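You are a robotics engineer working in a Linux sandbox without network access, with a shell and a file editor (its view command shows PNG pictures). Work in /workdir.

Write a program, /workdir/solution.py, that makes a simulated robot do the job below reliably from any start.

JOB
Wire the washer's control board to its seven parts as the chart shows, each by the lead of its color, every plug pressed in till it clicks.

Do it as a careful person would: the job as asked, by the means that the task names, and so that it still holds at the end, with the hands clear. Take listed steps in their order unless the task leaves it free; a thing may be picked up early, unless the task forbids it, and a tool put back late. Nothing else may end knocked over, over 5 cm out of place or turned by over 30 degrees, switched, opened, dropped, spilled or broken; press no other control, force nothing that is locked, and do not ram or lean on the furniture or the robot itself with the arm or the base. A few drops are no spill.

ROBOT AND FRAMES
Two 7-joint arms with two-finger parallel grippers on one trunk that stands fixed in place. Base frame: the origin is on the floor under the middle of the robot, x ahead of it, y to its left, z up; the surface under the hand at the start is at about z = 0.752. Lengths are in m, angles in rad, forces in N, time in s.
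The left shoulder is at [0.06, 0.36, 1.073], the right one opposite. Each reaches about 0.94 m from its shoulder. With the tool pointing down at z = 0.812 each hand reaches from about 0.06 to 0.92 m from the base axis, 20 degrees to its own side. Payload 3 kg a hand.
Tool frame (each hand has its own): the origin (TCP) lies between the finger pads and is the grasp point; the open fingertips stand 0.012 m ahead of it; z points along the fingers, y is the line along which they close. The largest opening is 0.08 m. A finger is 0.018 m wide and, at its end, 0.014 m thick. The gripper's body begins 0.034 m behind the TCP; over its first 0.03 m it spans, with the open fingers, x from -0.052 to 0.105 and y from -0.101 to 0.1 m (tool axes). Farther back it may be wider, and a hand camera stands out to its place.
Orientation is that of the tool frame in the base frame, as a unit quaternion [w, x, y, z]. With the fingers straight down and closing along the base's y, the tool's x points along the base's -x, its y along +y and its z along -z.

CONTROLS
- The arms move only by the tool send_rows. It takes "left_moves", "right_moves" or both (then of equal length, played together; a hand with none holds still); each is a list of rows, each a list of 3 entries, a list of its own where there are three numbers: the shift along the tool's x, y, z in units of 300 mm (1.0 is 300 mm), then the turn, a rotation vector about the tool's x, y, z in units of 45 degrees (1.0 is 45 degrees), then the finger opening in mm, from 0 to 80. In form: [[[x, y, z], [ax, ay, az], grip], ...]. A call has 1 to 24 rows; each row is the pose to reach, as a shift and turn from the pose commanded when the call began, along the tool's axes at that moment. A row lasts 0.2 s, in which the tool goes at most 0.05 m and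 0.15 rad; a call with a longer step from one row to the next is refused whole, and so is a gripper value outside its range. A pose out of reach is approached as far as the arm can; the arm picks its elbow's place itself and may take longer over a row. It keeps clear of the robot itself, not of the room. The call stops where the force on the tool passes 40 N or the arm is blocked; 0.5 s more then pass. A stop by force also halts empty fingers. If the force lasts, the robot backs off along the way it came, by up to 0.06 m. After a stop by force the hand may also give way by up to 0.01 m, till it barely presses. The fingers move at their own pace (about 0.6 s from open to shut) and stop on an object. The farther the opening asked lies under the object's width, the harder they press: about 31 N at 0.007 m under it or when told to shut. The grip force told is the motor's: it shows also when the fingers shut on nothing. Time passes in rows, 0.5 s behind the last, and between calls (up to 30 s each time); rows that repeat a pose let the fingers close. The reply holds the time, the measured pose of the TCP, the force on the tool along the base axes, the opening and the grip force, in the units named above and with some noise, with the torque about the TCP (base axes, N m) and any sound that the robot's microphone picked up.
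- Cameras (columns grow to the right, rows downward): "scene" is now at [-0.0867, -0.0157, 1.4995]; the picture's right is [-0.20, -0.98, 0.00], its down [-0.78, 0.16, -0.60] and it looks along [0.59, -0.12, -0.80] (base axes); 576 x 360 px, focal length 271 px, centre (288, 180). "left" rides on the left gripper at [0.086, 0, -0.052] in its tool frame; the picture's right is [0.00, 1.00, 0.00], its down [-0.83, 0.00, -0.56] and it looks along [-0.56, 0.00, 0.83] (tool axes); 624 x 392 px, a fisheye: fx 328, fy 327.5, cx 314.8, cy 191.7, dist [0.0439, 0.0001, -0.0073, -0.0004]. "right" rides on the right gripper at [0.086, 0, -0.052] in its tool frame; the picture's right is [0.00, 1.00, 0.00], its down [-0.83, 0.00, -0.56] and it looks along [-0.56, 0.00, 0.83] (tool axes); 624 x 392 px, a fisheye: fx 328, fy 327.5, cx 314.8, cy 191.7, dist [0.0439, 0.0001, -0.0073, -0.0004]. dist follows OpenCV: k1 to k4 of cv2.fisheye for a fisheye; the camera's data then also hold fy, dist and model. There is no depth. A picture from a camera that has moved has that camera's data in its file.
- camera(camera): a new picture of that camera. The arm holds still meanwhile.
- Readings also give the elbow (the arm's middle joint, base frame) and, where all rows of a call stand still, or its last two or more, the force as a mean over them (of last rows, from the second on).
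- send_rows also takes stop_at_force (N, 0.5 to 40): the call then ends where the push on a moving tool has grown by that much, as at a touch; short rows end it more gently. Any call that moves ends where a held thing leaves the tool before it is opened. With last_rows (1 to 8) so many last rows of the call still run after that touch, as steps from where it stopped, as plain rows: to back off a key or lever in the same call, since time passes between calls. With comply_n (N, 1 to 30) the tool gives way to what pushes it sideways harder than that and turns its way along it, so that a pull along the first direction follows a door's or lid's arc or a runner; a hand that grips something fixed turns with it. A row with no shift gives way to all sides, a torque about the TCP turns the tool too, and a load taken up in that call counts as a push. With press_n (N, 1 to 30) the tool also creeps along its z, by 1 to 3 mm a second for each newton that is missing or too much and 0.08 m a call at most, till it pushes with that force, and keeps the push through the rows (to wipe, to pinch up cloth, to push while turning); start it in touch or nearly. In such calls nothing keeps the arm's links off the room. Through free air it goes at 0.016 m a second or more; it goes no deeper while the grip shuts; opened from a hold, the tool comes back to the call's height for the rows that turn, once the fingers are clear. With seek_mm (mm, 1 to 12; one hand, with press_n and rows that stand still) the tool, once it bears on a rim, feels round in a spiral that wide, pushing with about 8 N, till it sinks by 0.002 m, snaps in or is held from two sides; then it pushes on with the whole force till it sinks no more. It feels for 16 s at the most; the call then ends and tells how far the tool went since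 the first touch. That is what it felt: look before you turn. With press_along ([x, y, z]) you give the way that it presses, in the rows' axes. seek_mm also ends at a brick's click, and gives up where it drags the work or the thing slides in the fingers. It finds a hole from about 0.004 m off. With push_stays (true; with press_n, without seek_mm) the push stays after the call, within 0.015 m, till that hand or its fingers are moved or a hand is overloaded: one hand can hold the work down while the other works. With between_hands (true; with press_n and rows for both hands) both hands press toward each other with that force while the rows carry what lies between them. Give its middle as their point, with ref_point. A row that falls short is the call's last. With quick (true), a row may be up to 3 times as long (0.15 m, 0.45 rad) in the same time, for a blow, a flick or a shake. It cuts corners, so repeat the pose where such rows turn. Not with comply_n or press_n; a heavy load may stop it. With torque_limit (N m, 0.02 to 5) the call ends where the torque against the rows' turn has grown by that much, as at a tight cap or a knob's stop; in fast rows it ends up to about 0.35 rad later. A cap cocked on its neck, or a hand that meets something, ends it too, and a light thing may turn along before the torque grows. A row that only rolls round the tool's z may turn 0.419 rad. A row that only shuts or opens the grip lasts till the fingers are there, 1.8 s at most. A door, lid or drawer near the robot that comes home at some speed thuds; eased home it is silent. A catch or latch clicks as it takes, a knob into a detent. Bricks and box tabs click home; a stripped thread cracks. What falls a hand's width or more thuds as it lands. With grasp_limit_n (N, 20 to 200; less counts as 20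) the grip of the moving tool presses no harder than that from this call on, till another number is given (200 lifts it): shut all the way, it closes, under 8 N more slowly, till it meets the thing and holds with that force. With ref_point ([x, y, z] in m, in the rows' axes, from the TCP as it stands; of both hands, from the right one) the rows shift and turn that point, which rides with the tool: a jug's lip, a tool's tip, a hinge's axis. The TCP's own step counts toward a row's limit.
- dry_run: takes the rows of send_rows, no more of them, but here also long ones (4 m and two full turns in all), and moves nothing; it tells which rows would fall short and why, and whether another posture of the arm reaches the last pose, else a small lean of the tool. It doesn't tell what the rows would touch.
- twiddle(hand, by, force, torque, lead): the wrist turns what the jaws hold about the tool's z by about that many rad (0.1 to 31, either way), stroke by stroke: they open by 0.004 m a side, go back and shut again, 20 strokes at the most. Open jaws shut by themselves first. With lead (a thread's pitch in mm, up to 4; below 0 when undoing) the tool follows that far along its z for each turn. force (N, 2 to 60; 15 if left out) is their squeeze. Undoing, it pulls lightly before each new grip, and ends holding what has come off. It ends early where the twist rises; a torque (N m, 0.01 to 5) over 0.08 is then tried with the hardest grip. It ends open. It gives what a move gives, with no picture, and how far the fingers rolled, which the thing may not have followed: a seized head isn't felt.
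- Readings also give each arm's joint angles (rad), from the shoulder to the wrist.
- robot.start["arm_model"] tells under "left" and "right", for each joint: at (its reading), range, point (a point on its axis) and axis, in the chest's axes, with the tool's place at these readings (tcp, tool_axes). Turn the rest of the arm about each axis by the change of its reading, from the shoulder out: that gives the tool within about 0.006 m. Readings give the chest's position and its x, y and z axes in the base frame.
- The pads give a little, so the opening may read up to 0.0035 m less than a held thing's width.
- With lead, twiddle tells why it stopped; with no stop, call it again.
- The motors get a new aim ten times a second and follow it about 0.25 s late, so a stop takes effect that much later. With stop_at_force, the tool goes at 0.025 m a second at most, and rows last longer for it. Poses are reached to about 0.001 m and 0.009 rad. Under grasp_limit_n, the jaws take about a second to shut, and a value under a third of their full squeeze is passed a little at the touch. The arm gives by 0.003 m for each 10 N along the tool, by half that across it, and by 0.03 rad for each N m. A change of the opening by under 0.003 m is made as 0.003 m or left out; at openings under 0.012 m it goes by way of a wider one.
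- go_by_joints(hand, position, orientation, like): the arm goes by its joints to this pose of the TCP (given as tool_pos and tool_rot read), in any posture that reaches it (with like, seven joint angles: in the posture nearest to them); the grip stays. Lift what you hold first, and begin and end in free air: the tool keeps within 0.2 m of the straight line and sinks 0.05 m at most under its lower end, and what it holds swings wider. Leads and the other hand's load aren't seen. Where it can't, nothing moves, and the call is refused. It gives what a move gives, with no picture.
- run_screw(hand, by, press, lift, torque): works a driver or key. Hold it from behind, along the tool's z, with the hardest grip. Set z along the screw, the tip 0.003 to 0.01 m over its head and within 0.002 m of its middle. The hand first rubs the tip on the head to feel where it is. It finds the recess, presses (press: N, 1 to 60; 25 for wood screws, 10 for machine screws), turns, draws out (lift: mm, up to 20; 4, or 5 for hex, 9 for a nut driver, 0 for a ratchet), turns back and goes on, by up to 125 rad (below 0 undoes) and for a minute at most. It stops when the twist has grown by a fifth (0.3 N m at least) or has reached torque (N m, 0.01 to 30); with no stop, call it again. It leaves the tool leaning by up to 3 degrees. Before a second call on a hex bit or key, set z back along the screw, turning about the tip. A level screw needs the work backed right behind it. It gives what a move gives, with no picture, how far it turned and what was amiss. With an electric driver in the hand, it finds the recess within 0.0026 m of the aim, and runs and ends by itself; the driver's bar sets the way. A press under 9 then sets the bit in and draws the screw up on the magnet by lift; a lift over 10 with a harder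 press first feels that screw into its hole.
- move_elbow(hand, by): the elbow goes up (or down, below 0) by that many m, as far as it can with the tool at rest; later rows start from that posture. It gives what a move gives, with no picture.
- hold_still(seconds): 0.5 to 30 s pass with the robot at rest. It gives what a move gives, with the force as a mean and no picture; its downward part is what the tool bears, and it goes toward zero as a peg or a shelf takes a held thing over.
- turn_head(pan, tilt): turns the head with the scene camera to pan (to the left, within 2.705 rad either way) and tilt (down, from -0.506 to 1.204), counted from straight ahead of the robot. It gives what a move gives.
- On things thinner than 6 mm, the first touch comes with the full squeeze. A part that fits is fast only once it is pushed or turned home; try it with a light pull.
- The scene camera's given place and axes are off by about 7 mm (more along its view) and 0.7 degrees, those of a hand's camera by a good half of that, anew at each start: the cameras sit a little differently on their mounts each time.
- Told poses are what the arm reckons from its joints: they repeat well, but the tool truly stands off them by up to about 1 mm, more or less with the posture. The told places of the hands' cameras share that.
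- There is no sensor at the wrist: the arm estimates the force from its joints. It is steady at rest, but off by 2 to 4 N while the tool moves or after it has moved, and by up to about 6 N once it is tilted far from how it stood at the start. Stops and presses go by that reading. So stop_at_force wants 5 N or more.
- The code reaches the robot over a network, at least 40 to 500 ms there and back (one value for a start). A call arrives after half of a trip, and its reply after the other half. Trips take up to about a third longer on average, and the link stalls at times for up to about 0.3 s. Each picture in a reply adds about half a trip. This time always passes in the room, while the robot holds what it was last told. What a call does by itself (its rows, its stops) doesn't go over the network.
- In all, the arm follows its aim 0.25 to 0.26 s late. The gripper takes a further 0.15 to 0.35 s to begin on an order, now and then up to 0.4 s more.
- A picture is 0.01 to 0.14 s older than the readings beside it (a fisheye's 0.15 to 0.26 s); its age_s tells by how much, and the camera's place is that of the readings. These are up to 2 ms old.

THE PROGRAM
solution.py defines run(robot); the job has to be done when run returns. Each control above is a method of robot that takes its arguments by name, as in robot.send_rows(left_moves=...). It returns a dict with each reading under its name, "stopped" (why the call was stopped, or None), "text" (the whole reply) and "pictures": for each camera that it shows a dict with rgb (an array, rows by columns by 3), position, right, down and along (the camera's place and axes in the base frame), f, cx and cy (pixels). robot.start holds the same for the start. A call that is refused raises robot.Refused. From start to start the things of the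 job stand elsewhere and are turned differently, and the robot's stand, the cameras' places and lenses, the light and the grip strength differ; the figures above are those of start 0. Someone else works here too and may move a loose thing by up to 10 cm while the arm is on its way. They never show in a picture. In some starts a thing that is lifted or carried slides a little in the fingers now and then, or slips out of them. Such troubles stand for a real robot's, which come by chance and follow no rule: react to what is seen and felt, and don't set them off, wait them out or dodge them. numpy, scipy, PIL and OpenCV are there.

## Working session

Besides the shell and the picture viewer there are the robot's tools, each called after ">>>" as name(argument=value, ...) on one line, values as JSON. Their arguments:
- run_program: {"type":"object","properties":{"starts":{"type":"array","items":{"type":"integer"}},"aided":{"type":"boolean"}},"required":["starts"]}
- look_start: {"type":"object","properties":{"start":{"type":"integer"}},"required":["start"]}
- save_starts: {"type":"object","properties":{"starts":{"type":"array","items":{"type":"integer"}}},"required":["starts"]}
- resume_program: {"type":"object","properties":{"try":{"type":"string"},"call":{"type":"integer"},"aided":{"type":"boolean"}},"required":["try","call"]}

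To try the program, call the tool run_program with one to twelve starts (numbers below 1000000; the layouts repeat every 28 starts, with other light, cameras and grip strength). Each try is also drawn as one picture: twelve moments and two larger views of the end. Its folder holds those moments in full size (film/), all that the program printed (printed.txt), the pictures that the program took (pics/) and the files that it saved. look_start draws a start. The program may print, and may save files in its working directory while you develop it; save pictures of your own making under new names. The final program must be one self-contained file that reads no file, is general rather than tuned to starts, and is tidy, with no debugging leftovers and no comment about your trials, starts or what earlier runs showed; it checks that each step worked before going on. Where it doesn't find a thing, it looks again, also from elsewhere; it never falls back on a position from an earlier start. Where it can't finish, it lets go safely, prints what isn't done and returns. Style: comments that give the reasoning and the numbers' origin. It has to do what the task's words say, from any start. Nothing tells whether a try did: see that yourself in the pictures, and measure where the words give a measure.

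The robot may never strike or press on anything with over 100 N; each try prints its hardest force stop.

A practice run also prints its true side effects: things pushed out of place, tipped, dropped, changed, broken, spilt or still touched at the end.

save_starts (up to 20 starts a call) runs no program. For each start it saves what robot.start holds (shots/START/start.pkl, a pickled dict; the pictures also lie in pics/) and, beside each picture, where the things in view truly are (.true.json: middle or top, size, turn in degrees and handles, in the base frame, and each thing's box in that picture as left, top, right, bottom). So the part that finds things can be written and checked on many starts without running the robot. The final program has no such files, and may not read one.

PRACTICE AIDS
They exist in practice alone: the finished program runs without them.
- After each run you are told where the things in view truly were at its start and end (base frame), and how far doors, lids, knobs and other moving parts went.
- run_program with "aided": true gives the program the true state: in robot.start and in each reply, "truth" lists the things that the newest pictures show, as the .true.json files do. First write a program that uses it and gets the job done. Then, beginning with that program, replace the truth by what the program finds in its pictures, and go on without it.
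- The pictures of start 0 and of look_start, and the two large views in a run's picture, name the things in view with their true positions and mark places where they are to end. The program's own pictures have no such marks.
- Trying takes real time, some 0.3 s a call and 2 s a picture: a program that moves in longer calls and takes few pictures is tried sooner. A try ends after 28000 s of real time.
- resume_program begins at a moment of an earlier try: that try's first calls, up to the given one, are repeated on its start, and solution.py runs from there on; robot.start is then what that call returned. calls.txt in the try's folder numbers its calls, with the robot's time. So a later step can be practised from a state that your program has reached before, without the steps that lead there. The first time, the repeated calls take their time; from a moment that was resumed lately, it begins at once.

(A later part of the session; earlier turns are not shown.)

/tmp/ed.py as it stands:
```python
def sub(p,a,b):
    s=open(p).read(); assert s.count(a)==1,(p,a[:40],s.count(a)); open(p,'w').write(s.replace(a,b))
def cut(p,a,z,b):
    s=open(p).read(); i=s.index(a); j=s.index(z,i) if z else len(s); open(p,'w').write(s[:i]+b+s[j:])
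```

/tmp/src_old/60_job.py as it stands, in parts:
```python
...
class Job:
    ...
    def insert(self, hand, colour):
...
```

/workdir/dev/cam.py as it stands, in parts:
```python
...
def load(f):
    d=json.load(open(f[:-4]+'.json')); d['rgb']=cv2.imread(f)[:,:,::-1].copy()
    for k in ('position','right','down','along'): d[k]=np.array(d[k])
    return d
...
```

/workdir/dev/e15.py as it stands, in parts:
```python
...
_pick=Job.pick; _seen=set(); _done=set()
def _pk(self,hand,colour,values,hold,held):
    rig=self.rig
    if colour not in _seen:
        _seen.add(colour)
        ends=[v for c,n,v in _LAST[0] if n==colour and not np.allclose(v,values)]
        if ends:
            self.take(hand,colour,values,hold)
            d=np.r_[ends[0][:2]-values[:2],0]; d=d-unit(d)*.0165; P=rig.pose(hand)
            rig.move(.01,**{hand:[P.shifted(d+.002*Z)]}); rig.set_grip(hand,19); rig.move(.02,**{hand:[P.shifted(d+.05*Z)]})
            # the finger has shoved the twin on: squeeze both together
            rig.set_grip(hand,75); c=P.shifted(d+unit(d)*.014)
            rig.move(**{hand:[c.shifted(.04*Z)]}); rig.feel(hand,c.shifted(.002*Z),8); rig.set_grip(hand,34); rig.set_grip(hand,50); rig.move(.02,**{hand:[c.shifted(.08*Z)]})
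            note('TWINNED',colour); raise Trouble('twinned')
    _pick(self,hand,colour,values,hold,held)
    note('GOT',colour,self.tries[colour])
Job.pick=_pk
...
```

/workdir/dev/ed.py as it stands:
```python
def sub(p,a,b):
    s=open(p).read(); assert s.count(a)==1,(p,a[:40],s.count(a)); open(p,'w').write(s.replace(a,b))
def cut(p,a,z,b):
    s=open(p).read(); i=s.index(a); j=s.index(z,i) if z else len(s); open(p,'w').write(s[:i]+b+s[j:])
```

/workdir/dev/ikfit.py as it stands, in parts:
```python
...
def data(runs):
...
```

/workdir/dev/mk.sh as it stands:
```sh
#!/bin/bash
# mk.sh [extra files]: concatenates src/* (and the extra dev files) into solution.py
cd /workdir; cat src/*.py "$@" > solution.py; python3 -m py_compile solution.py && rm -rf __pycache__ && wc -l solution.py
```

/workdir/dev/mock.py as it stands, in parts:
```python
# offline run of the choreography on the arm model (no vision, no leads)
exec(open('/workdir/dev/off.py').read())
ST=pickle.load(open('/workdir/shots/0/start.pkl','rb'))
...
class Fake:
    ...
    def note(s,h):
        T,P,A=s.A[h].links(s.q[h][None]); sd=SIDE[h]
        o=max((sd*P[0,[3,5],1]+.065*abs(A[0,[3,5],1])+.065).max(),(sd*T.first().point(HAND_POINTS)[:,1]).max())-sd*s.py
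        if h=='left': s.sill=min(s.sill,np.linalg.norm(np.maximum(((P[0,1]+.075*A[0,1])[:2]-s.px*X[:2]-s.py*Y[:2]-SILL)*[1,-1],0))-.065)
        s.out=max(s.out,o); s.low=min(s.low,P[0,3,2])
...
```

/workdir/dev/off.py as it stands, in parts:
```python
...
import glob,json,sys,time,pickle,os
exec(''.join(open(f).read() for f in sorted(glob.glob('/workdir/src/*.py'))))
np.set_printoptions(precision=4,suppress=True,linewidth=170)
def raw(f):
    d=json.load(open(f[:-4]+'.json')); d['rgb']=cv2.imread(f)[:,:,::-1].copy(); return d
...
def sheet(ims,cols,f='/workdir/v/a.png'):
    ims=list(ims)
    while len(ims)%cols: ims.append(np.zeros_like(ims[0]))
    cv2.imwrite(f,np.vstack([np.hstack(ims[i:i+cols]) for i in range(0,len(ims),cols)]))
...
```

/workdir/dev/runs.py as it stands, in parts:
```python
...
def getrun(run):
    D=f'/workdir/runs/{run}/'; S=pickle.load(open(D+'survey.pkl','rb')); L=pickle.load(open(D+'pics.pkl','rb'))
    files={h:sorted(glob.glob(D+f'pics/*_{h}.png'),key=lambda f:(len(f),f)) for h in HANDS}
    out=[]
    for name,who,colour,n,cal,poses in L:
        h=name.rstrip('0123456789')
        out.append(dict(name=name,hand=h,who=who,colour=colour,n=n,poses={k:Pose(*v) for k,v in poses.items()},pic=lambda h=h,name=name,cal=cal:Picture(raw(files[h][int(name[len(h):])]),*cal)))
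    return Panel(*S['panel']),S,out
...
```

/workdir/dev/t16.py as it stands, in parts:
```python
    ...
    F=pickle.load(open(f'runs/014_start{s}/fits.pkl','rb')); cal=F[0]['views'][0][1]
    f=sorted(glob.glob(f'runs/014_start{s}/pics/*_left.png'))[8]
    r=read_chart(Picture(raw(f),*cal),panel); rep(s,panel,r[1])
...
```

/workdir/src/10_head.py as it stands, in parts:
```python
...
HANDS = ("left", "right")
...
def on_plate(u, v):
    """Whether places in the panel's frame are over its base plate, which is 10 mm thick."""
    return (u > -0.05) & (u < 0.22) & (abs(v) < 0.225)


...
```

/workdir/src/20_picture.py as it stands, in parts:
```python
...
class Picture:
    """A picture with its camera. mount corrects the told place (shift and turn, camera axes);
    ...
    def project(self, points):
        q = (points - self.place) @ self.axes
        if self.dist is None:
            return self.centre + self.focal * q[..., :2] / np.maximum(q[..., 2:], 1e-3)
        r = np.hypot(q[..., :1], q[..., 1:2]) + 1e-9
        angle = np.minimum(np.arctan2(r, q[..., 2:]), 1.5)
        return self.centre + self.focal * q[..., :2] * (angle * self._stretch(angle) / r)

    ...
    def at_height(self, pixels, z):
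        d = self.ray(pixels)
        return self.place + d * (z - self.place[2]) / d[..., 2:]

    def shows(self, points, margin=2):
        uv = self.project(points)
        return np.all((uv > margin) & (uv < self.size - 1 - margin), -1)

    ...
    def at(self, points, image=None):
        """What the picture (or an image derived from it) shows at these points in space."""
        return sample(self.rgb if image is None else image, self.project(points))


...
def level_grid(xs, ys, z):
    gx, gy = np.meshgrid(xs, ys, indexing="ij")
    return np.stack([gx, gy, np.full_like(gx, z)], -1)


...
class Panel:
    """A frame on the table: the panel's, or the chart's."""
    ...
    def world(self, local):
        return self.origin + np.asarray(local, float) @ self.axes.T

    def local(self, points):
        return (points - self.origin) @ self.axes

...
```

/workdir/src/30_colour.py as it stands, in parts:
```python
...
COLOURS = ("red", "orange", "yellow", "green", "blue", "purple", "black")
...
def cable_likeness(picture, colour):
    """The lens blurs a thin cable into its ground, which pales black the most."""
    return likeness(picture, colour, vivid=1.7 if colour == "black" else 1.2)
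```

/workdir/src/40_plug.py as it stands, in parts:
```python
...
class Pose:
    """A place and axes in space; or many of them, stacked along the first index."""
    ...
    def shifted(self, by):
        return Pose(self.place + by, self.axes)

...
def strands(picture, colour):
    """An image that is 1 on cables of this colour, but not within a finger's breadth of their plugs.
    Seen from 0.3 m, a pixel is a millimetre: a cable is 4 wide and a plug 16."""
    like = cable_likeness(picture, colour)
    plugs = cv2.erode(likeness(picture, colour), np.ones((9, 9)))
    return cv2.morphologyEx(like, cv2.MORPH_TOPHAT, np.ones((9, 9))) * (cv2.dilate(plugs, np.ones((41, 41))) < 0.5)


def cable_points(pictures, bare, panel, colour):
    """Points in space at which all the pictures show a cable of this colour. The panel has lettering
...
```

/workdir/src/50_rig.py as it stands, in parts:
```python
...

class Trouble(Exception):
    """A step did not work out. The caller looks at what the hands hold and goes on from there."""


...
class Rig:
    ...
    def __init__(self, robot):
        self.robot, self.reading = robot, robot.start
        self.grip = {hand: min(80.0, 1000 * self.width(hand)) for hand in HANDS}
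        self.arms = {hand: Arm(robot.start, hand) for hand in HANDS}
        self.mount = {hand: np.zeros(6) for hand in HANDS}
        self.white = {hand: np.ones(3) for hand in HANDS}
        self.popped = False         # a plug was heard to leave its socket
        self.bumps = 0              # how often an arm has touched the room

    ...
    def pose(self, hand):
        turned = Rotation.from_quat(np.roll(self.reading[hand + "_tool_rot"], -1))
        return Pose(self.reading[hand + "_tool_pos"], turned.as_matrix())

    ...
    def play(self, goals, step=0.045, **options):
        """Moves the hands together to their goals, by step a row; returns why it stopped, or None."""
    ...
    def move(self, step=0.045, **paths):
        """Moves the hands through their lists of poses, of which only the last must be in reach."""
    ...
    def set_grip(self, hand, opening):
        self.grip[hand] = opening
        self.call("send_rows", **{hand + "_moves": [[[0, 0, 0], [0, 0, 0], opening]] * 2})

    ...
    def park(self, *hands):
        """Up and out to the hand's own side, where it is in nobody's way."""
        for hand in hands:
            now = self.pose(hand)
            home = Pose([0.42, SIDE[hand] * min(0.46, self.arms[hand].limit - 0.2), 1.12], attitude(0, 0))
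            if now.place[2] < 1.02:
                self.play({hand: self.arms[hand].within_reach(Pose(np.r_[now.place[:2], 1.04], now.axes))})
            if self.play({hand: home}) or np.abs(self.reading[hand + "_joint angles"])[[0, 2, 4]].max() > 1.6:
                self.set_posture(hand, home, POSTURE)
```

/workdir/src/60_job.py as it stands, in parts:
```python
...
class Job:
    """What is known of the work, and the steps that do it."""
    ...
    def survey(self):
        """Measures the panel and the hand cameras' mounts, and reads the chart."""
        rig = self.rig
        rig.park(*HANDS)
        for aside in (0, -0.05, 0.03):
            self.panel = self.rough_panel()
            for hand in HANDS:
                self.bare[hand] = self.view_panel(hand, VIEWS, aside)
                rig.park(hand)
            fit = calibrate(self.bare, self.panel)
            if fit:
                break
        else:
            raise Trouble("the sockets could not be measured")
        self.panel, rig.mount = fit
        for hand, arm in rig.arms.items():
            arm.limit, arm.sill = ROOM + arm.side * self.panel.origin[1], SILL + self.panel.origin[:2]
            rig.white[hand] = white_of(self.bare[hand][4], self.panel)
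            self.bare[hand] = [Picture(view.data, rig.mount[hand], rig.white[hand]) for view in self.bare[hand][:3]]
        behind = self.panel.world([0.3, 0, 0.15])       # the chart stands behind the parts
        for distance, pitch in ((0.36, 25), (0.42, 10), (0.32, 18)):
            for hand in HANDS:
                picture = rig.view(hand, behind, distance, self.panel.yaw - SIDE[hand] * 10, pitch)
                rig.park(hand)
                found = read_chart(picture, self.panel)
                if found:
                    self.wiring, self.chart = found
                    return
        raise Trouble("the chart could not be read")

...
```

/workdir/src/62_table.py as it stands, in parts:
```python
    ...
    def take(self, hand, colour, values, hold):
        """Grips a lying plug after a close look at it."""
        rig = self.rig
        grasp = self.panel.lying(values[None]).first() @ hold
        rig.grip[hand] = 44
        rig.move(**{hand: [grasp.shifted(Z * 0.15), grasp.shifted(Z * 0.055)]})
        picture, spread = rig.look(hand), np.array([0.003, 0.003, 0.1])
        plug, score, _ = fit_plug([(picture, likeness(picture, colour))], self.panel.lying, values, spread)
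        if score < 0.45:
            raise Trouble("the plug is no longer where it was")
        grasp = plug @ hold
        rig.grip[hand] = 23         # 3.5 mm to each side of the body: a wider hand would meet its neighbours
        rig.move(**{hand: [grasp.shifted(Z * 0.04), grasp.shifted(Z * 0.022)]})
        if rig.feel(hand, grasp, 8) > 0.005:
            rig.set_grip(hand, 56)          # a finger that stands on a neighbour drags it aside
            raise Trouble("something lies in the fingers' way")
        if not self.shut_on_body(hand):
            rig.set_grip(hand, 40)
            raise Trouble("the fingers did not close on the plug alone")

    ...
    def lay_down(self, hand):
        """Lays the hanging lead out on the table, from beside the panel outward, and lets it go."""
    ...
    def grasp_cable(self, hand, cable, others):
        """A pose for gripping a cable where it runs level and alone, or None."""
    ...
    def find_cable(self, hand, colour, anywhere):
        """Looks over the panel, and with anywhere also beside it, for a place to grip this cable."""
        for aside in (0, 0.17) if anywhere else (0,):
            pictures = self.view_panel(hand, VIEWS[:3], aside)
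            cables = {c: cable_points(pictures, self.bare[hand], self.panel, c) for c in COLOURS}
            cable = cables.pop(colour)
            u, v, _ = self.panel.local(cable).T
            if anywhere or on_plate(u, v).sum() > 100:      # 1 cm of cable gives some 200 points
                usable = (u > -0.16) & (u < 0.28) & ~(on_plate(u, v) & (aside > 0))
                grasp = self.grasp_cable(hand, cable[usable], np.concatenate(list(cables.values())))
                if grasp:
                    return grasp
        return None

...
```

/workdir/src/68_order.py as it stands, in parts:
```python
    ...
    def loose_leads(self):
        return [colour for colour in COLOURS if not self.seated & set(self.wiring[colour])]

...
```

```bash
cd /workdir && cat > /tmp/edit.py <<'E'
import sys; sys.path.insert(0,'/workdir/dev')
from ed import sub,cut
S='/workdir/src/'
p=S+'50_rig.py'
sub(p,'''        self.popped = False ''','''        self.over_table = PARKED    # an x that is well over the table, once the panel is found
        self.popped = False ''')
sub(p,'''

class Trouble(Exception):''','''PARKED = 0.42                                        # the x of a parked hand, in the middle of its reach


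class Trouble(Exception):''')
sub(p,'''        """Up and out to the hand's own side, where it is in nobody's way."""
        for hand in hands:
            now = self.pose(hand)
            home = Pose([0.42, ''','''        """Up and out to the hand's own side, where it is in nobody's way. A shut hand stays over
        the table, so that a lead that slips from it does not fall to the floor."""
        for hand in hands:
            now, x = self.pose(hand), PARKED if self.grip[hand] else self.over_table
            home = Pose([x, ''')
p=S+'60_job.py'
sub(p,'''        self.panel, rig.mount = fit
''','''        self.panel, rig.mount = fit
        rig.over_table = max(PARKED, self.panel.origin[0] + 0.02)
''')
p=S+'62_table.py'
sub(p,'''            rig.set_grip(hand, 56)          # a finger that stands on a neighbour drags it aside
''','''            # A finger that stands on a neighbour drags it aside as it opens; 2 mm down give it about 8 N.
            rig.play({hand: rig.pose(hand).shifted(Z * -0.002)})
            rig.set_grip(hand, 66)
            rig.play({hand: rig.pose(hand).shifted(Z * 0.02)}, 0.01)
''')
E
python3 /tmp/edit.py && sed -n 1,14p src/50_rig.py && python3 dev/mock.py "[(.405,-.15),(.605,0)]" | diff - /tmp/mock_before.txt && echo same
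python3 - <<'E'
s=open('/workdir/dev/e15.py').read()
s=s.replace("""    _pick(self,hand,colour,values,hold,held)
    note('GOT',colour,self.tries[colour])""","""    self.tries[colour]+=1
    if self.tries[colour]>4: note('GAVEUP',colour); self.seated|=set(self.wiring[colour]); raise Trouble('enough')
    self.take(hand,colour,values,hold)
    note('GOT',colour,self.tries[colour]); self.seated|=set(self.wiring[colour]); self.tries[colour]=0
    if not self.loose_leads():
        rig.move(.02,**{hand:[rig.pose(hand).shifted(.3*Z)]}); rig.park(hand); note('PARKED',self.panel.local(rig.pose(hand).place)); self.lay_down(hand); raise SystemExit
    rig.set_grip(hand,24)""")
s+="""Job.retrieve=lambda *a,**k:None
def _stop(self): raise SystemExit
Job.inspect=_stop
_r3=run
def run(robot):
    with suppress(SystemExit): _r3(robot)
"""
open('/workdir/dev/e16.py','w').write(s)
E
dev/mk.sh dev/debug.py dev/e16.py
```

```text
# ---------------------------------------------------------------------------- the robot

CAMERA_PLACE, CAMERA_AXIS = np.array([0.086, 0, -0.052]), np.array([-0.56, 0, 0.83])     # tool frame
POSTURE = [0.0, -0.5, 0.0, 2.5, 0.0, 1.15, 0.0]      # joint angles of a parked arm, the elbow up
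PARKED = 0.42                                        # the x of a parked hand, in the middle of its reach


class Trouble(Exception):
    """A step did not work out. The caller looks at what the hands hold and goes on from there."""


def between(hand, start, end, step):
same
1609 solution.py
```

>>> run_program(starts=[19,22,4,9], aided=true)

```text
start 19: the program ran to its end; ended at 908 s after 489 calls; force stops 0; side effects: none; picture: runs/031_start19/film.png
truly, at the start (base frame, m): yellow lead middle [0.57, 0.269, 0.743]; yellow plug middle [0.582, 0.166, 0.748], turned -71.0 degrees; yellow plug middle [0.622, 0.18, 0.748], turned -69.0 degrees; red lead middle [0.523, -0.481, 0.743]; red plug middle [0.527, -0.377, 0.748], turned -106.0 degrees; red plug middle [0.568, -0.387, 0.748], turned -107.0 degrees; purple lead middle [0.412, -0.441, 0.743]; purple plug middle [0.394, -0.338, 0.748], turned -91.0 degrees; purple plug middle [0.436, -0.339, 0.748], turned -88.0 degrees; blue lead middle [0.43, 0.315, 0.743]; blue plug middle [0.426, 0.211, 0.748], turned -83.0 degrees; blue plug middle [0.467, 0.218, 0.748], turned -58.0 degrees; green lead middle [0.719, 0.278, 0.743]; green plug middle [0.682, 0.181, 0.748], turned -98.0 degrees; green plug middle [0.723, 0.174, 0.748], turned -102.0 degrees; orange lead middle [0.478, 0.264, 0.745]
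truly, at the end (base frame, m): yellow lead middle [0.555, 0.264, 0.743]; yellow plug middle [0.574, 0.165, 0.748], turned -69.0 degrees; yellow plug middle [0.592, 0.169, 0.748], turned -74.0 degrees; red lead middle [0.536, -0.484, 0.743]; red plug middle [0.55, -0.382, 0.748], turned -112.0 degrees; red plug middle [0.575, -0.39, 0.748], turned -108.0 degrees; purple lead middle [0.401, -0.44, 0.743]; purple plug middle [0.38, -0.339, 0.748], turned -89.0 degrees; purple plug middle [0.417, -0.337, 0.748], turned -82.0 degrees; blue lead middle [0.442, 0.316, 0.743]; blue plug middle [0.454, 0.214, 0.748], turned -77.0 degrees; blue plug middle [0.475, 0.22, 0.748], turned -71.0 degrees; green lead middle [0.732, 0.276, 0.743]; green plug middle [0.713, 0.175, 0.748], turned -104.0 degrees; green plug middle [0.73, 0.175, 0.748], turned -93.0 degrees; orange lead middle [0.486, 0.263, 0.744]

start 22: the program ran to its end; ended at 798 s after 498 calls; force stops 0; side effects: none; picture: runs/031_start22/film.png
truly, at the start (base frame, m): yellow lead middle [0.722, 0.302, 0.743]; yellow plug middle [0.683, 0.206, 0.748], turned -100.0 degrees; yellow plug middle [0.725, 0.199, 0.748], turned -98.0 degrees; red lead middle [0.625, -0.491, 0.743]; red plug middle [0.622, -0.387, 0.748], turned -103.0 degrees; red plug middle [0.664, -0.395, 0.748], turned -104.0 degrees; purple lead middle [0.556, -0.515, 0.743]; purple plug middle [0.542, -0.412, 0.748], turned -94.0 degrees; purple plug middle [0.584, -0.414, 0.748], turned -91.0 degrees; blue lead middle [0.512, 0.309, 0.743]; blue plug middle [0.489, 0.208, 0.748], turned -94.0 degrees; blue plug middle [0.531, 0.207, 0.748], turned -90.0 degrees; green lead middle [0.884, 0.261, 0.743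]; green plug middle [0.853, 0.162, 0.748], turned -95.0 degrees; green plug middle [0.894, 0.158, 0.748], turned -99.0 degrees; orange lead middle [0.6, 0.299, 0.743]
truly, at the end (base frame, m): yellow lead middle [0.736, 0.299, 0.743]; yellow plug middle [0.71, 0.2, 0.748], turned -93.0 degrees; yellow plug middle [0.736, 0.198, 0.748], turned -98.0 degrees; red lead middle [0.609, -0.486, 0.744]; red plug middle [0.608, -0.383, 0.748], turned -102.0 degrees; red plug middle [0.625, -0.387, 0.748], turned 105.0 degrees; purple lead middle [0.564, -0.516, 0.743]; purple plug middle [0.567, -0.413, 0.748], turned -103.0 degrees; purple plug middle [0.593, -0.418, 0.748], turned -94.0 degrees; blue lead middle [0.499, 0.309, 0.743]; blue plug middle [0.482, 0.21, 0.748], turned -96.0 degrees; blue plug middle [0.503, 0.206, 0.748], turned 109.0 degrees; green lead middle [0.576, 0.179, 0.754]; green plug middle [0.52, 0.277, 0.757], turned 143.0 degrees; green plug middle [0.665, 0.266, 0.748], turned 108.0 degrees; orange lead middle [0.584, 0.298, 0.743]

start 4: the program ran to its end; ended at 919 s after 506 calls; force stops 0; side effects: none; picture: runs/031_start4/film.png
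truly, at the start (base frame, m): yellow lead middle [0.461, 0.43, 0.743]; yellow plug middle [0.442, 0.328, 0.748], turned -88.0 degrees; yellow plug middle [0.484, 0.329, 0.748], turned -86.0 degrees; red lead middle [0.39, -0.33, 0.743]; red plug middle [0.386, -0.226, 0.748], turned -101.0 degrees; red plug middle [0.427, -0.232, 0.748], turned -103.0 degrees; purple lead middle [0.309, -0.33, 0.743]; purple plug middle [0.295, -0.228, 0.748], turned -94.0 degrees; purple plug middle [0.337, -0.23, 0.748], turned -91.0 degrees; blue lead middle [0.324, 0.434, 0.744]; blue plug middle [0.265, 0.35, 0.748], turned -146.0 degrees; blue plug middle [0.303, 0.332, 0.748], turned -129.0 degrees; green lead middle [0.58, 0.415, 0.743]; green plug middle [0.532, 0.323, 0.748], turned -104.0 degrees; green plug middle [0.573, 0.311, 0.748], turned -108.0 degrees; orange lead middle [0.367, 0.438, 0.744]
truly, at the end (base frame, m): yellow lead middle [0.419, 0.414, 0.744]; yellow plug middle [0.394, 0.303, 0.75], turned 96.0 degrees; yellow plug middle [0.499, 0.334, 0.748], turned -64.0 degrees; red lead middle [0.404, -0.334, 0.743]; red plug middle [0.416, -0.231, 0.748], turned -107.0 degrees; red plug middle [0.433, -0.238, 0.748], turned -101.0 degrees; purple lead middle [0.293, -0.329, 0.743]; purple plug middle [0.289, -0.228, 0.748], turned -86.0 degrees; purple plug middle [0.306, -0.228, 0.748], turned -95.0 degrees; blue lead middle [0.315, 0.438, 0.744]; blue plug middle [0.259, 0.354, 0.748], turned -138.0 degrees; blue plug middle [0.274, 0.343, 0.748], turned -131.0 degrees; green lead middle [0.592, 0.412, 0.743]; green plug middle [0.554, 0.316, 0.748], turned -98.0 degrees; green plug middle [0.579, 0.311, 0.748], turned -106.0 degrees; orange lead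 middle [0.36, 0.424, 0.744]

start 9: the program ran to its end; ended at 891 s after 485 calls; force stops 0; side effects: none; picture: runs/031_start9/film.png
truly, at the start (base frame, m): yellow lead middle [0.642, 0.315, 0.743]; yellow plug middle [0.595, 0.223, 0.748], turned -105.0 degrees; yellow plug middle [0.635, 0.212, 0.748], turned -103.0 degrees; red lead middle [0.57, -0.489, 0.743]; red plug middle [0.56, -0.386, 0.748], turned -99.0 degrees; red plug middle [0.602, -0.391, 0.748], turned -100.0 degrees; purple lead middle [0.459, -0.424, 0.743]; purple plug middle [0.399, -0.339, 0.748], turned -66.0 degrees; purple plug middle [0.437, -0.322, 0.748], turned -63.0 degrees; blue lead middle [0.391, 0.288, 0.743]; blue plug middle [0.399, 0.184, 0.748], turned -77.0 degrees; blue plug middle [0.439, 0.195, 0.748], turned -74.0 degrees; green lead middle [0.721, 0.315, 0.743]; green plug middle [0.699, 0.214, 0.748], turned -89.0 degrees; green plug middle [0.741, 0.213, 0.748], turned -93.0 degrees; orange lead middle [0.507, 0.319, 0.743]
truly, at the end (base frame, m): yellow lead middle [0.655, 0.311, 0.743]; yellow plug middle [0.624, 0.214, 0.748], turned -97.0 degrees; yellow plug middle [0.643, 0.21, 0.748], turned -103.0 degrees; red lead middle [0.556, -0.487, 0.743]; red plug middle [0.553, -0.385, 0.748], turned -99.0 degrees; red plug middle [0.572, -0.386, 0.748], turned -95.0 degrees; purple lead middle [0.47, -0.418, 0.743]; purple plug middle [0.427, -0.326, 0.748], turned -73.0 degrees; purple plug middle [0.443, -0.32, 0.748], turned -62.0 degrees; blue lead middle [0.378, 0.283, 0.743]; blue plug middle [0.393, 0.183, 0.748], turned -83.0 degrees; blue plug middle [0.409, 0.186, 0.748], turned -82.0 degrees; green lead middle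 [0.709, 0.315, 0.743]; green plug middle [0.682, 0.215, 0.748], turned -96.0 degrees; green plug middle [0.717, 0.213, 0.748], turned -98.0 degrees; orange lead middle [0.516, 0.32, 0.743]
```

```bash
cd /workdir; cp keep/solution028.py solution.py; for s in 19 22 4 9; do echo "== $s: $(grep -hE "GOT|GAVEUP|PARKED" runs/031_start$s/log.txt | cut -d'#' -f2 | cut -d' ' -f2- | tr '\n' ';')"; done; grep -B5 "TROUBLE in take" runs/031_start19/log.txt | grep -v swing | cut -c1-200 | head -24; sed -n '/TWINNED green/,$p' runs/031_start22/log.txt | grep -E "green|thud" | cut -c1-140 | head -5
```

```text
== 19: GOT purple 4;
== 22: GOT green 1;
== 4: GOT yellow 1;
== 9: GOT green 1;GAVEUP purple;
 269.5 #146    fit take ['left32'] 0.71 start [0.5723 0.1714 5.0468] -> [0.5719 0.1726 5.0815]
 274.5 #149    send_rows ['l'] stopped: stopped in row 6 (left hand): TOUCH heard: None [0. 0. 2.] [-1.  0.  2.] []
 274.5 #149    play left miss [ 0.8  0.3 15.4] [ 0.004 -0.     0.004]
 276.0 #150    send_rows ['l'] stopped: stopped in row 3 (left hand): TOUCH heard: None [0. 0. 1.] [-1.  0.  1.] []
 276.0 #150    play left miss [ 0.7  0.2 15.4] [ 0.003 -0.002  0.003]
 280.8 #153  TROUBLE in take : something lies in the fingers' way
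--
 305.9 #166    fit take ['left37'] 0.61 start [0.4599 0.171  4.7691] -> [0.4589 0.1707 4.816 ]
 311.2 #169    send_rows ['l'] stopped: stopped in row 5 (left hand): TOUCH heard: None [-0. -0.  1.] [0. 1. 2.] []
 311.2 #169    play left miss [ 0.   0.1 15.5] [ 0.002 -0.004  0.001]
 312.6 #170    send_rows ['l'] stopped: stopped in row 3 (left hand): TOUCH heard: None [-1.  0.  1.] [0. 1. 2.] []
 312.6 #170    play left miss [ 0.1  0.1 15.5] [ 0.002 -0.004  0.001]
 317.0 #173  TROUBLE in take : something lies in the fingers' way
--
 398.7 #214    fit take ['left48'] 0.76 start [0.4732 0.2262 4.8719] -> [0.4721 0.2269 4.8705]
 404.2 #217    send_rows ['l'] stopped: stopped in row 6 (left hand): TOUCH heard: None [ 1. -1.  1.] [-0. -0.  2.] []
 404.2 #217    play left miss [ 0.5  0.1 15.4] [ 0.001  0.004 -0.005]
 405.5 #218    send_rows ['l'] stopped: stopped in row 3 (left hand): TOUCH heard: None [ 0. -0.  1.] [-0. -0.  2.] []
 405.5 #218    play left miss [ 0.8  0.3 15.4] [ 0.001  0.004 -0.005]
 410.4 #221  TROUBLE in take : something lies in the fingers' way
--
 435.0 #234    fit take ['left53'] 0.79 start [0.4728 0.2286 4.8705] -> [0.4723 0.2273 4.8698]
 440.5 #237    send_rows ['l'] stopped: stopped in row 7 (left hand): TOUCH heard: None [1. 0. 2.] [-1. -0.  2.] []
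 440.5 #237    play left miss [ 0.5  0.7 15.4] [-0.003 -0.001  0.001]
```

```bash
cd /workdir && cat > /tmp/edit.py <<'E'
import sys; sys.path.insert(0,'/workdir/dev')
from ed import sub,cut
p='/workdir/src/62_table.py'
sub(p,'''            # A finger that stands on a neighbour drags it aside as it opens; 2 mm down give it about 8 N.
            rig.play({hand: rig.pose(hand).shifted(Z * -0.002)})
            rig.set_grip(hand, 66)
            rig.play({hand: rig.pose(hand).shifted(Z * 0.02)}, 0.01)
''','''            rig.set_grip(hand, 56)          # a finger that stands on a neighbour may drag it aside
''')
E
python3 /tmp/edit.py
python3 - <<'E'
exec(open('/workdir/dev/off.py').read())
D='/workdir/runs/030_start19/'
P=pickle.load(open(D+'pics.pkl','rb')); sv=pickle.load(open(D+'survey.pkl','rb')); panel=Panel(*sv['panel'])
files=sorted(glob.glob(D+'pics/*_left.png'),key=lambda f:(len(f),f))
sel=[p for p in P if 1598<p[3]<=1604]; print([p[:4] for p in sel])
pics=[Picture(raw(files[int(p[0][4:])]),*p[4]) for p in sel]
ims=[p.data['rgb'][::-1,::-1,::-1].copy() for p in pics]+[np.uint8(255*strands(p,'green'))[::-1,::-1,None].repeat(3,2) for p in pics]
sheet([cv2.resize(i,None,fx=.8,fy=.8) for i in ims],3)
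E
```

```text
[('left168', 'view_panel', 'green', 1600), ('left169', 'view_panel', 'green', 1602), ('left170', 'view_panel', 'green', 1604)]
```

View /workdir/v/a.png

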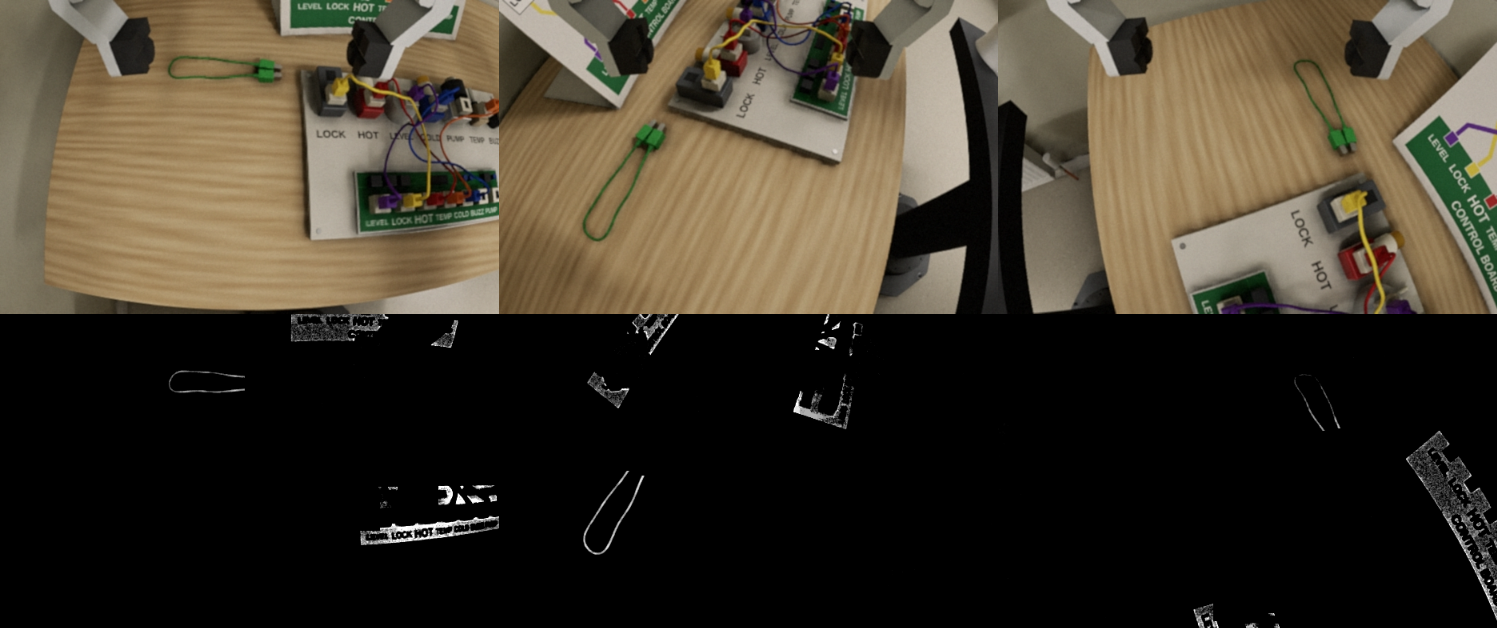

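```bash
cd /workdir && cat > dev/t_fetch.py <<'E'
exec(open('/workdir/dev/off.py').read())
import re
from multiprocessing import Pool
def points(pictures,bare,panel,colour):
    thin=[strands(p,colour) for p in pictures]
    pixels=np.argwhere(thin[0]>0.5)[:,::-1]
    pts=np.concatenate([pictures[0].at_height(pixels,z) for z in panel.origin[2]+np.arange(0,0.11,0.0015)])
    if len(pts)==0: return pts,pts
    s=np.array([p.at(pts,t)*p.shows(pts) for p,t in zip(pictures,thin)])
    fixed=np.max([p.at(pts,cv2.dilate(cable_likeness(p,colour),np.ones((5,5)))) for p in bare],0)>0.25
    u,v,_=panel.local(pts).T; ok=(~fixed|(abs(v)>0.24)|(u<-0.065))
    return pts[ok&(s.min(0)>.5)],pts[ok&(s.min(0)>.2)&(np.median(s,0)>.5)]
def one(D):
    cv2.setNumThreads(1)
    P=pickle.load(open(D+'/pics.pkl','rb')); sv=pickle.load(open(D+'/survey.pkl','rb')); panel=Panel(*sv['panel'])
    F={h:sorted(glob.glob(D+f'/pics/*_{h}.png'),key=lambda f:(len(f),f)) for h in HANDS}
    def pic(p): h=p[0].rstrip('0123456789'); return Picture(raw(F[h][int(p[0][len(h):])]),sv['mount'][h],sv['white'][h])
    V=[p for p in P if p[1]=='view_panel']
    bare={h:[pic(p) for p in [p for p in V if p[2] is None and p[0].startswith(h)][-8:-5]] for h in HANDS}
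    V=[p for p in V if p[2]]; out=[]
    j=Job.__new__(Job); j.panel=panel; j.chart=Panel(*sv['chart']); j.seated=set(); j.rig=type('R',(),dict(reaches=lambda *a:True))()
    for k in range(0,min(len(V),120),3):
        t=V[k:k+3]; h=t[0][0].rstrip('0123456789'); c=t[0][2]; pics=[pic(p) for p in t]
        aside=abs(panel.local(pics[0].place)[1])>.22
        C={n:points(pics,bare[h],panel,n) for n in COLOURS}; r=[]
        for m in (0,1):
            cable=C[c][m]; u,v,_=panel.local(cable).T; us=(u>-.16)&(u<.28)&~(on_plate(u,v)&aside)
            j.random=np.random.default_rng(0); g=j.grasp_cable(h,cable[us],np.concatenate([C[n][m] for n in C if n!=c]))
            r.append((int(us.sum()),None if g is None else np.round(panel.local(g.place),3).tolist()))
        out.append((D[-11:],t[0][0],c,bool(aside),r))
    return out
if __name__=='__main__':
    R=sum(Pool(4).map(one,sorted(glob.glob('/workdir/runs/030_start*'))+['/workdir/runs/029_start5','/workdir/runs/029_start23'],1),[])
    print(Counter((r[4][0][1] is not None,r[4][1][1] is not None) for r in R))
    for r in R:
        if (r[4][0][1] is None)!=(r[4][1][1] is None): print(r)
    for m in (0,1): print(np.histogram([r[4][m][1][2] for r in R if r[3] and r[4][m][1]],[0,.013,.02,.03,.2])[0])
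E
nproc; OMP_NUM_THREADS=1 timeout 560 python3 dev/t_fetch.py
```

```text
2
Counter({(False, False): 181, (True, True): 110, (False, True): 15, (True, False): 9})
('030_start10', 'right100', 'black', False, [(575, [0.004, -0.256, 0.018]), (1096, None)])
('030_start10', 'right103', 'black', False, [(768, None), (1394, [0.041, -0.245, 0.018])])
('30_start100', 'left56', 'yellow', False, [(5, None), (23, [0.182, 0.311, 0.019])])
('30_start100', 'left62', 'yellow', False, [(2, None), (23, [0.189, 0.343, 0.014])])
('30_start100', 'left149', 'black', False, [(121, None), (715, [0.072, 0.279, 0.085])])
('30_start100', 'left158', 'black', True, [(4585, None), (10408, [0.07, 0.358, 0.066])])
('30_start100', 'left164', 'black', True, [(3027, None), (7498, [0.064, 0.329, 0.106])])
('030_start12', 'left74', 'yellow', True, [(22, None), (90, [0.066, 0.349, 0.017])])
('030_start12', 'right116', 'black', True, [(8649, [0.127, -0.404, 0.059]), (13319, None)])
('030_start19', 'left66', 'yellow', False, [(45, [0.232, 0.305, 0.016]), (208, None)])
('030_start19', 'left72', 'yellow', False, [(69, [0.209, 0.339, 0.013]), (206, None)])
('030_start19', 'left99', 'green', True, [(326, [0.208, 0.373, 0.008]), (790, None)])
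('030_start19', 'right122', 'black', False, [(0, None), (14, [0.108, 0.089, 0.024])])
('030_start19', 'left168', 'green', True, [(289, None), (800, [0.21, 0.387, 0.007])])
('030_start21', 'left64', 'green', True, [(1935, [0.278, 0.335, 0.03]), (3167, None)])
('030_start21', 'left112', 'black', True, [(602, [0.157, 0.375, 0.007]), (2413, None)])
('030_start21', 'right95', 'black', False, [(281, [0.161, -0.337, 0.019]), (472, None)])
('/030_start3', 'left56', 'yellow', False, [(15, None), (92, [0.192, 0.352, 0.011])])
('/030_start9', 'left90', 'orange', False, [(5, None), (20, [0.02, 0.079, 0.101])])
('/030_start9', 'left99', 'yellow', True, [(5, None), (233, [0.222, 0.346, 0.039])])
('/030_start9', 'left105', 'green', True, [(1234, [0.242, 0.452, 0.015]), (4210, None)])
('/030_start9', 'left135', 'black', True, [(3393, None), (7827, [0.047, 0.324, 0.017])])
('/030_start9', 'left165', 'yellow', True, [(637, None), (1194, [0.024, 0.393, 0.019])])
('/030_start9', 'right131', 'black', True, [(9934, None), (13038, [0.083, -0.411, 0.091])])
[54 12  5 17]
[51 15  6 19]
```

```bash
cd /workdir && python3 - <<'E'
s=open('dev/t_fetch.py').read()
s=s.replace("pts[ok&(s.min(0)>.2)&(np.median(s,0)>.5)]","flat(pictures,thin,panel)")
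s=s.replace("    if len(pts)==0: return pts,pts","    if len(pts)==0: return pts,flat(pictures,thin,panel)")
s=s.replace("def one(D):","""def flat(pictures,thin,panel):
    g=level_grid(np.arange(-0.15,0.32,0.001),np.arange(-0.6,0.6,0.001),0.002).reshape(-1,3)
    pts=panel.world(g[abs(g[:,1])>.24])
    s=np.sort([p.at(pts,t)*p.shows(pts) for p,t in zip(pictures,thin)],0)
    return pts[(s[1]>.4)&(s[0]>float(os.environ['LOW']))]
def one(D):""")
s=s.replace("        C={n:","        if not aside: continue\n        C={n:")
s=s.replace("        if (r[4][0][1] is None)!=(r[4][1][1] is None): print(r)","        if (r[4][0][1] is None)!=(r[4][1][1] is None): print(r[0][4:],r[1],r[2],r[4])")
open('dev/t_fetch2.py','w').write(s)
E
LOW=0.05 OMP_NUM_THREADS=1 timeout 570 python3 dev/t_fetch2.py
```

```text
Counter({(True, True): 82, (False, False): 33, (False, True): 12, (True, False): 6})
_start1 right42 purple [(315, [-0.028, -0.381, 0.014]), (224, None)]
_start1 left118 yellow [(2188, [0.076, 0.427, 0.009]), (179, None)]
tart100 left158 black [(4585, None), (1212, [0.098, 0.332, 0.007])]
tart100 left164 black [(3027, None), (1025, [0.084, 0.296, 0.007])]
start12 right83 red [(682, [0.025, -0.41, 0.036]), (66, None)]
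start12 left101 green [(2351, [0.041, 0.409, 0.096]), (400, None)]
start12 left107 green [(2036, [0.041, 0.412, 0.094]), (399, None)]
start12 left113 green [(2094, [0.039, 0.404, 0.098]), (404, None)]
start19 left148 green [(200, None), (196, [0.21, 0.377, 0.007])]
start19 left156 green [(60, None), (225, [0.212, 0.397, 0.007])]
start19 left168 green [(289, None), (307, [0.211, 0.409, 0.007])]
start19 left180 green [(252, None), (300, [0.211, 0.403, 0.007])]
start21 left124 black [(741, None), (807, [0.024, 0.33, 0.007])]
_start9 left111 green [(788, None), (602, [0.212, 0.402, 0.007])]
_start9 left135 black [(3393, None), (1121, [0.109, 0.485, 0.007])]
_start9 left165 yellow [(637, None), (190, [0.216, 0.318, 0.007])]
_start9 right131 black [(9934, None), (754, [0.105, -0.419, 0.007])]
_start9 left188 green [(954, None), (632, [0.211, 0.418, 0.007])]
[54 12  5 17]
[94  0  0  0]
```

```bash
cd /workdir && cat > /tmp/edit.py <<'E'
import sys; sys.path.insert(0,'/workdir/dev')
from ed import sub,cut
p='/workdir/src/40_plug.py'
s=open(p).read()
s+='''

def lying_cable(pictures, panel, colour):
    """The same for the table beside the plate. With the height known, one of the pictures may show
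    the cable only faintly, as it does from afar."""
    grid = level_grid(np.arange(-0.15, 0.28, 0.001), np.arange(-0.6, 0.6, 0.001), 0.002)
    points = panel.world(grid[abs(grid[..., 1]) > 0.24])
    seen = np.sort([p.at(points, strands(p, colour)) * p.shows(points) for p in pictures], 0)
    return points[(seen[0] > 0.05) & (seen[1] > 0.4)]
'''
open(p,'w').write(s)
p='/workdir/src/62_table.py'
sub(p,'''            cables = {c: cable_points(pictures, self.bare[hand], self.panel, c) for c in COLOURS}
''','''            if aside:
                cables = {c: lying_cable(pictures, self.panel, c) for c in COLOURS}
            else:
                cables = {c: cable_points(pictures, self.bare[hand], self.panel, c) for c in COLOURS}
''')
sub(p,'''                usable = (u > -0.16) & (u < 0.28) & ~(on_plate(u, v) & (aside > 0))
''','''                usable = (u > -0.16) & (u < 0.28)           # from the table's edge to before the chart
''')
E
python3 /tmp/edit.py; python3 - <<'E'
s=open('/workdir/dev/t_fetch2.py').read()
i=s.index("        C={n:"); j=s.index("    return out")
s=s[:i]+"""        C={n:lying_cable(pics,panel,n) for n in COLOURS}; cable=C.pop(c); j.random=np.random.default_rng(0)
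        g=j.grasp_cable(h,cable,np.concatenate(list(C.values())))
        if g:
            pt=g.place-.005*Z; im=cv2.resize(cv2.getRectSubPix(pics[0].data['rgb'][:,:,::-1].copy(),(56,56),tuple(pics[0].project(pt).tolist())),(112,112))
            cv2.circle(im,(56,56),7,(255,255,255),1); cv2.putText(im,c,(2,10),0,.4,(255,255,255),1); out.append(im)
    return out
if __name__=='__main__':
    sheet(sum(Pool(2).map(one,sorted(glob.glob('/workdir/runs/030_start*')),1),[]),12)
"""
open('/workdir/dev/t_fetch3.py','w').write(s)
E
OMP_NUM_THREADS=1 timeout 570 python3 dev/t_fetch3.py
```

```text
(no output)
```

View /workdir/v/a.png

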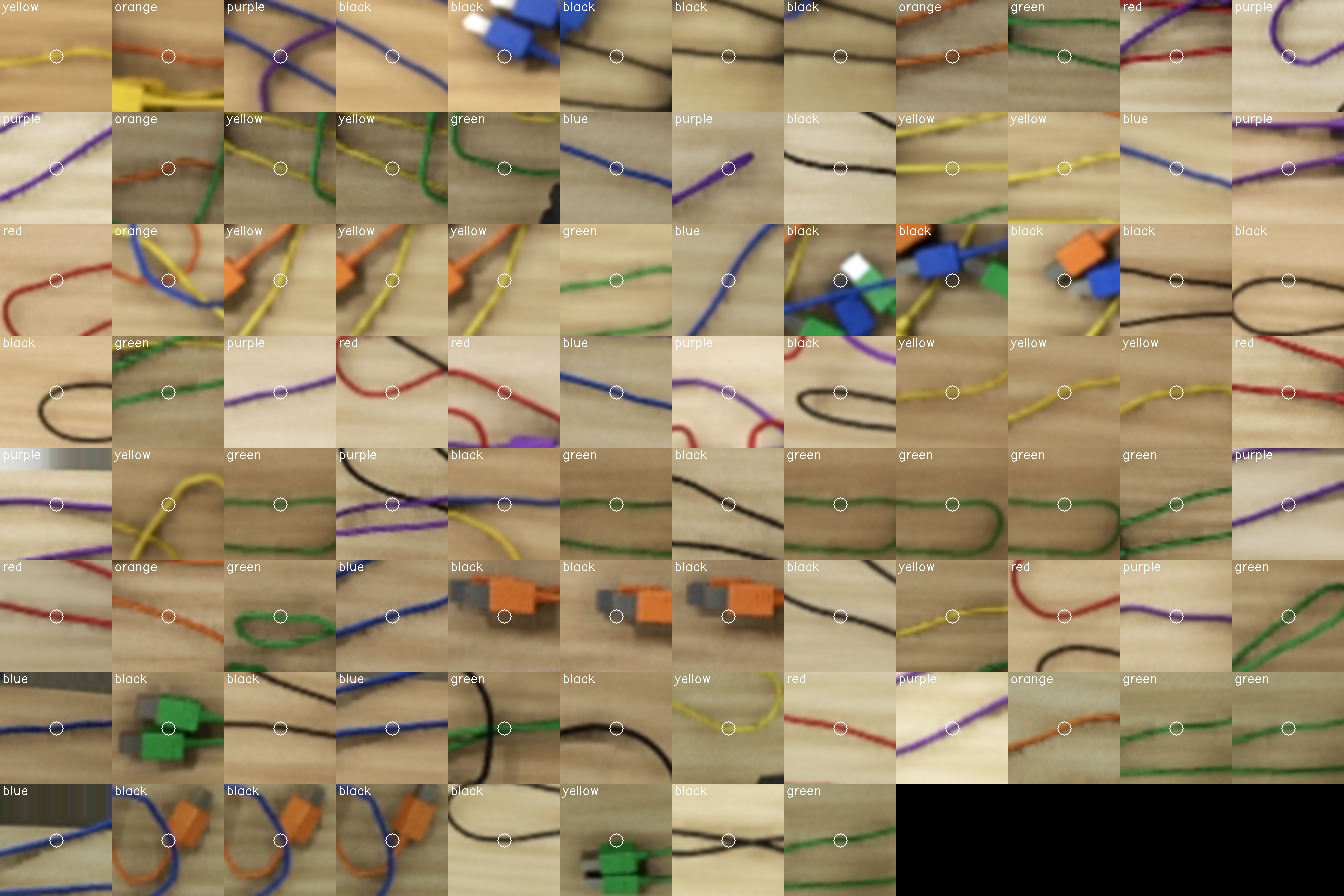

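```bash
cd /workdir && cat > /tmp/edit.py <<'E'
import sys; sys.path.insert(0,'/workdir/dev')
from ed import sub,cut
p='/workdir/src/40_plug.py'
sub(p,'''    seen = np.sort([p.at(points, strands(p, colour))''','''    if colour == "black":           # shadows look black too, and reach 8 mm from the other leads
        for p in pictures:
            coloured = np.max([cable_likeness(p, other) for other in COLOURS if other != colour], 0)
            points = points[p.at(points, cv2.dilate(coloured, np.ones((17, 17)))) < 0.6]
    seen = np.sort([p.at(points, strands(p, colour))''')
E
python3 /tmp/edit.py; OMP_NUM_THREADS=1 timeout 570 python3 dev/t_fetch3.py
```

```text
(no output)
```

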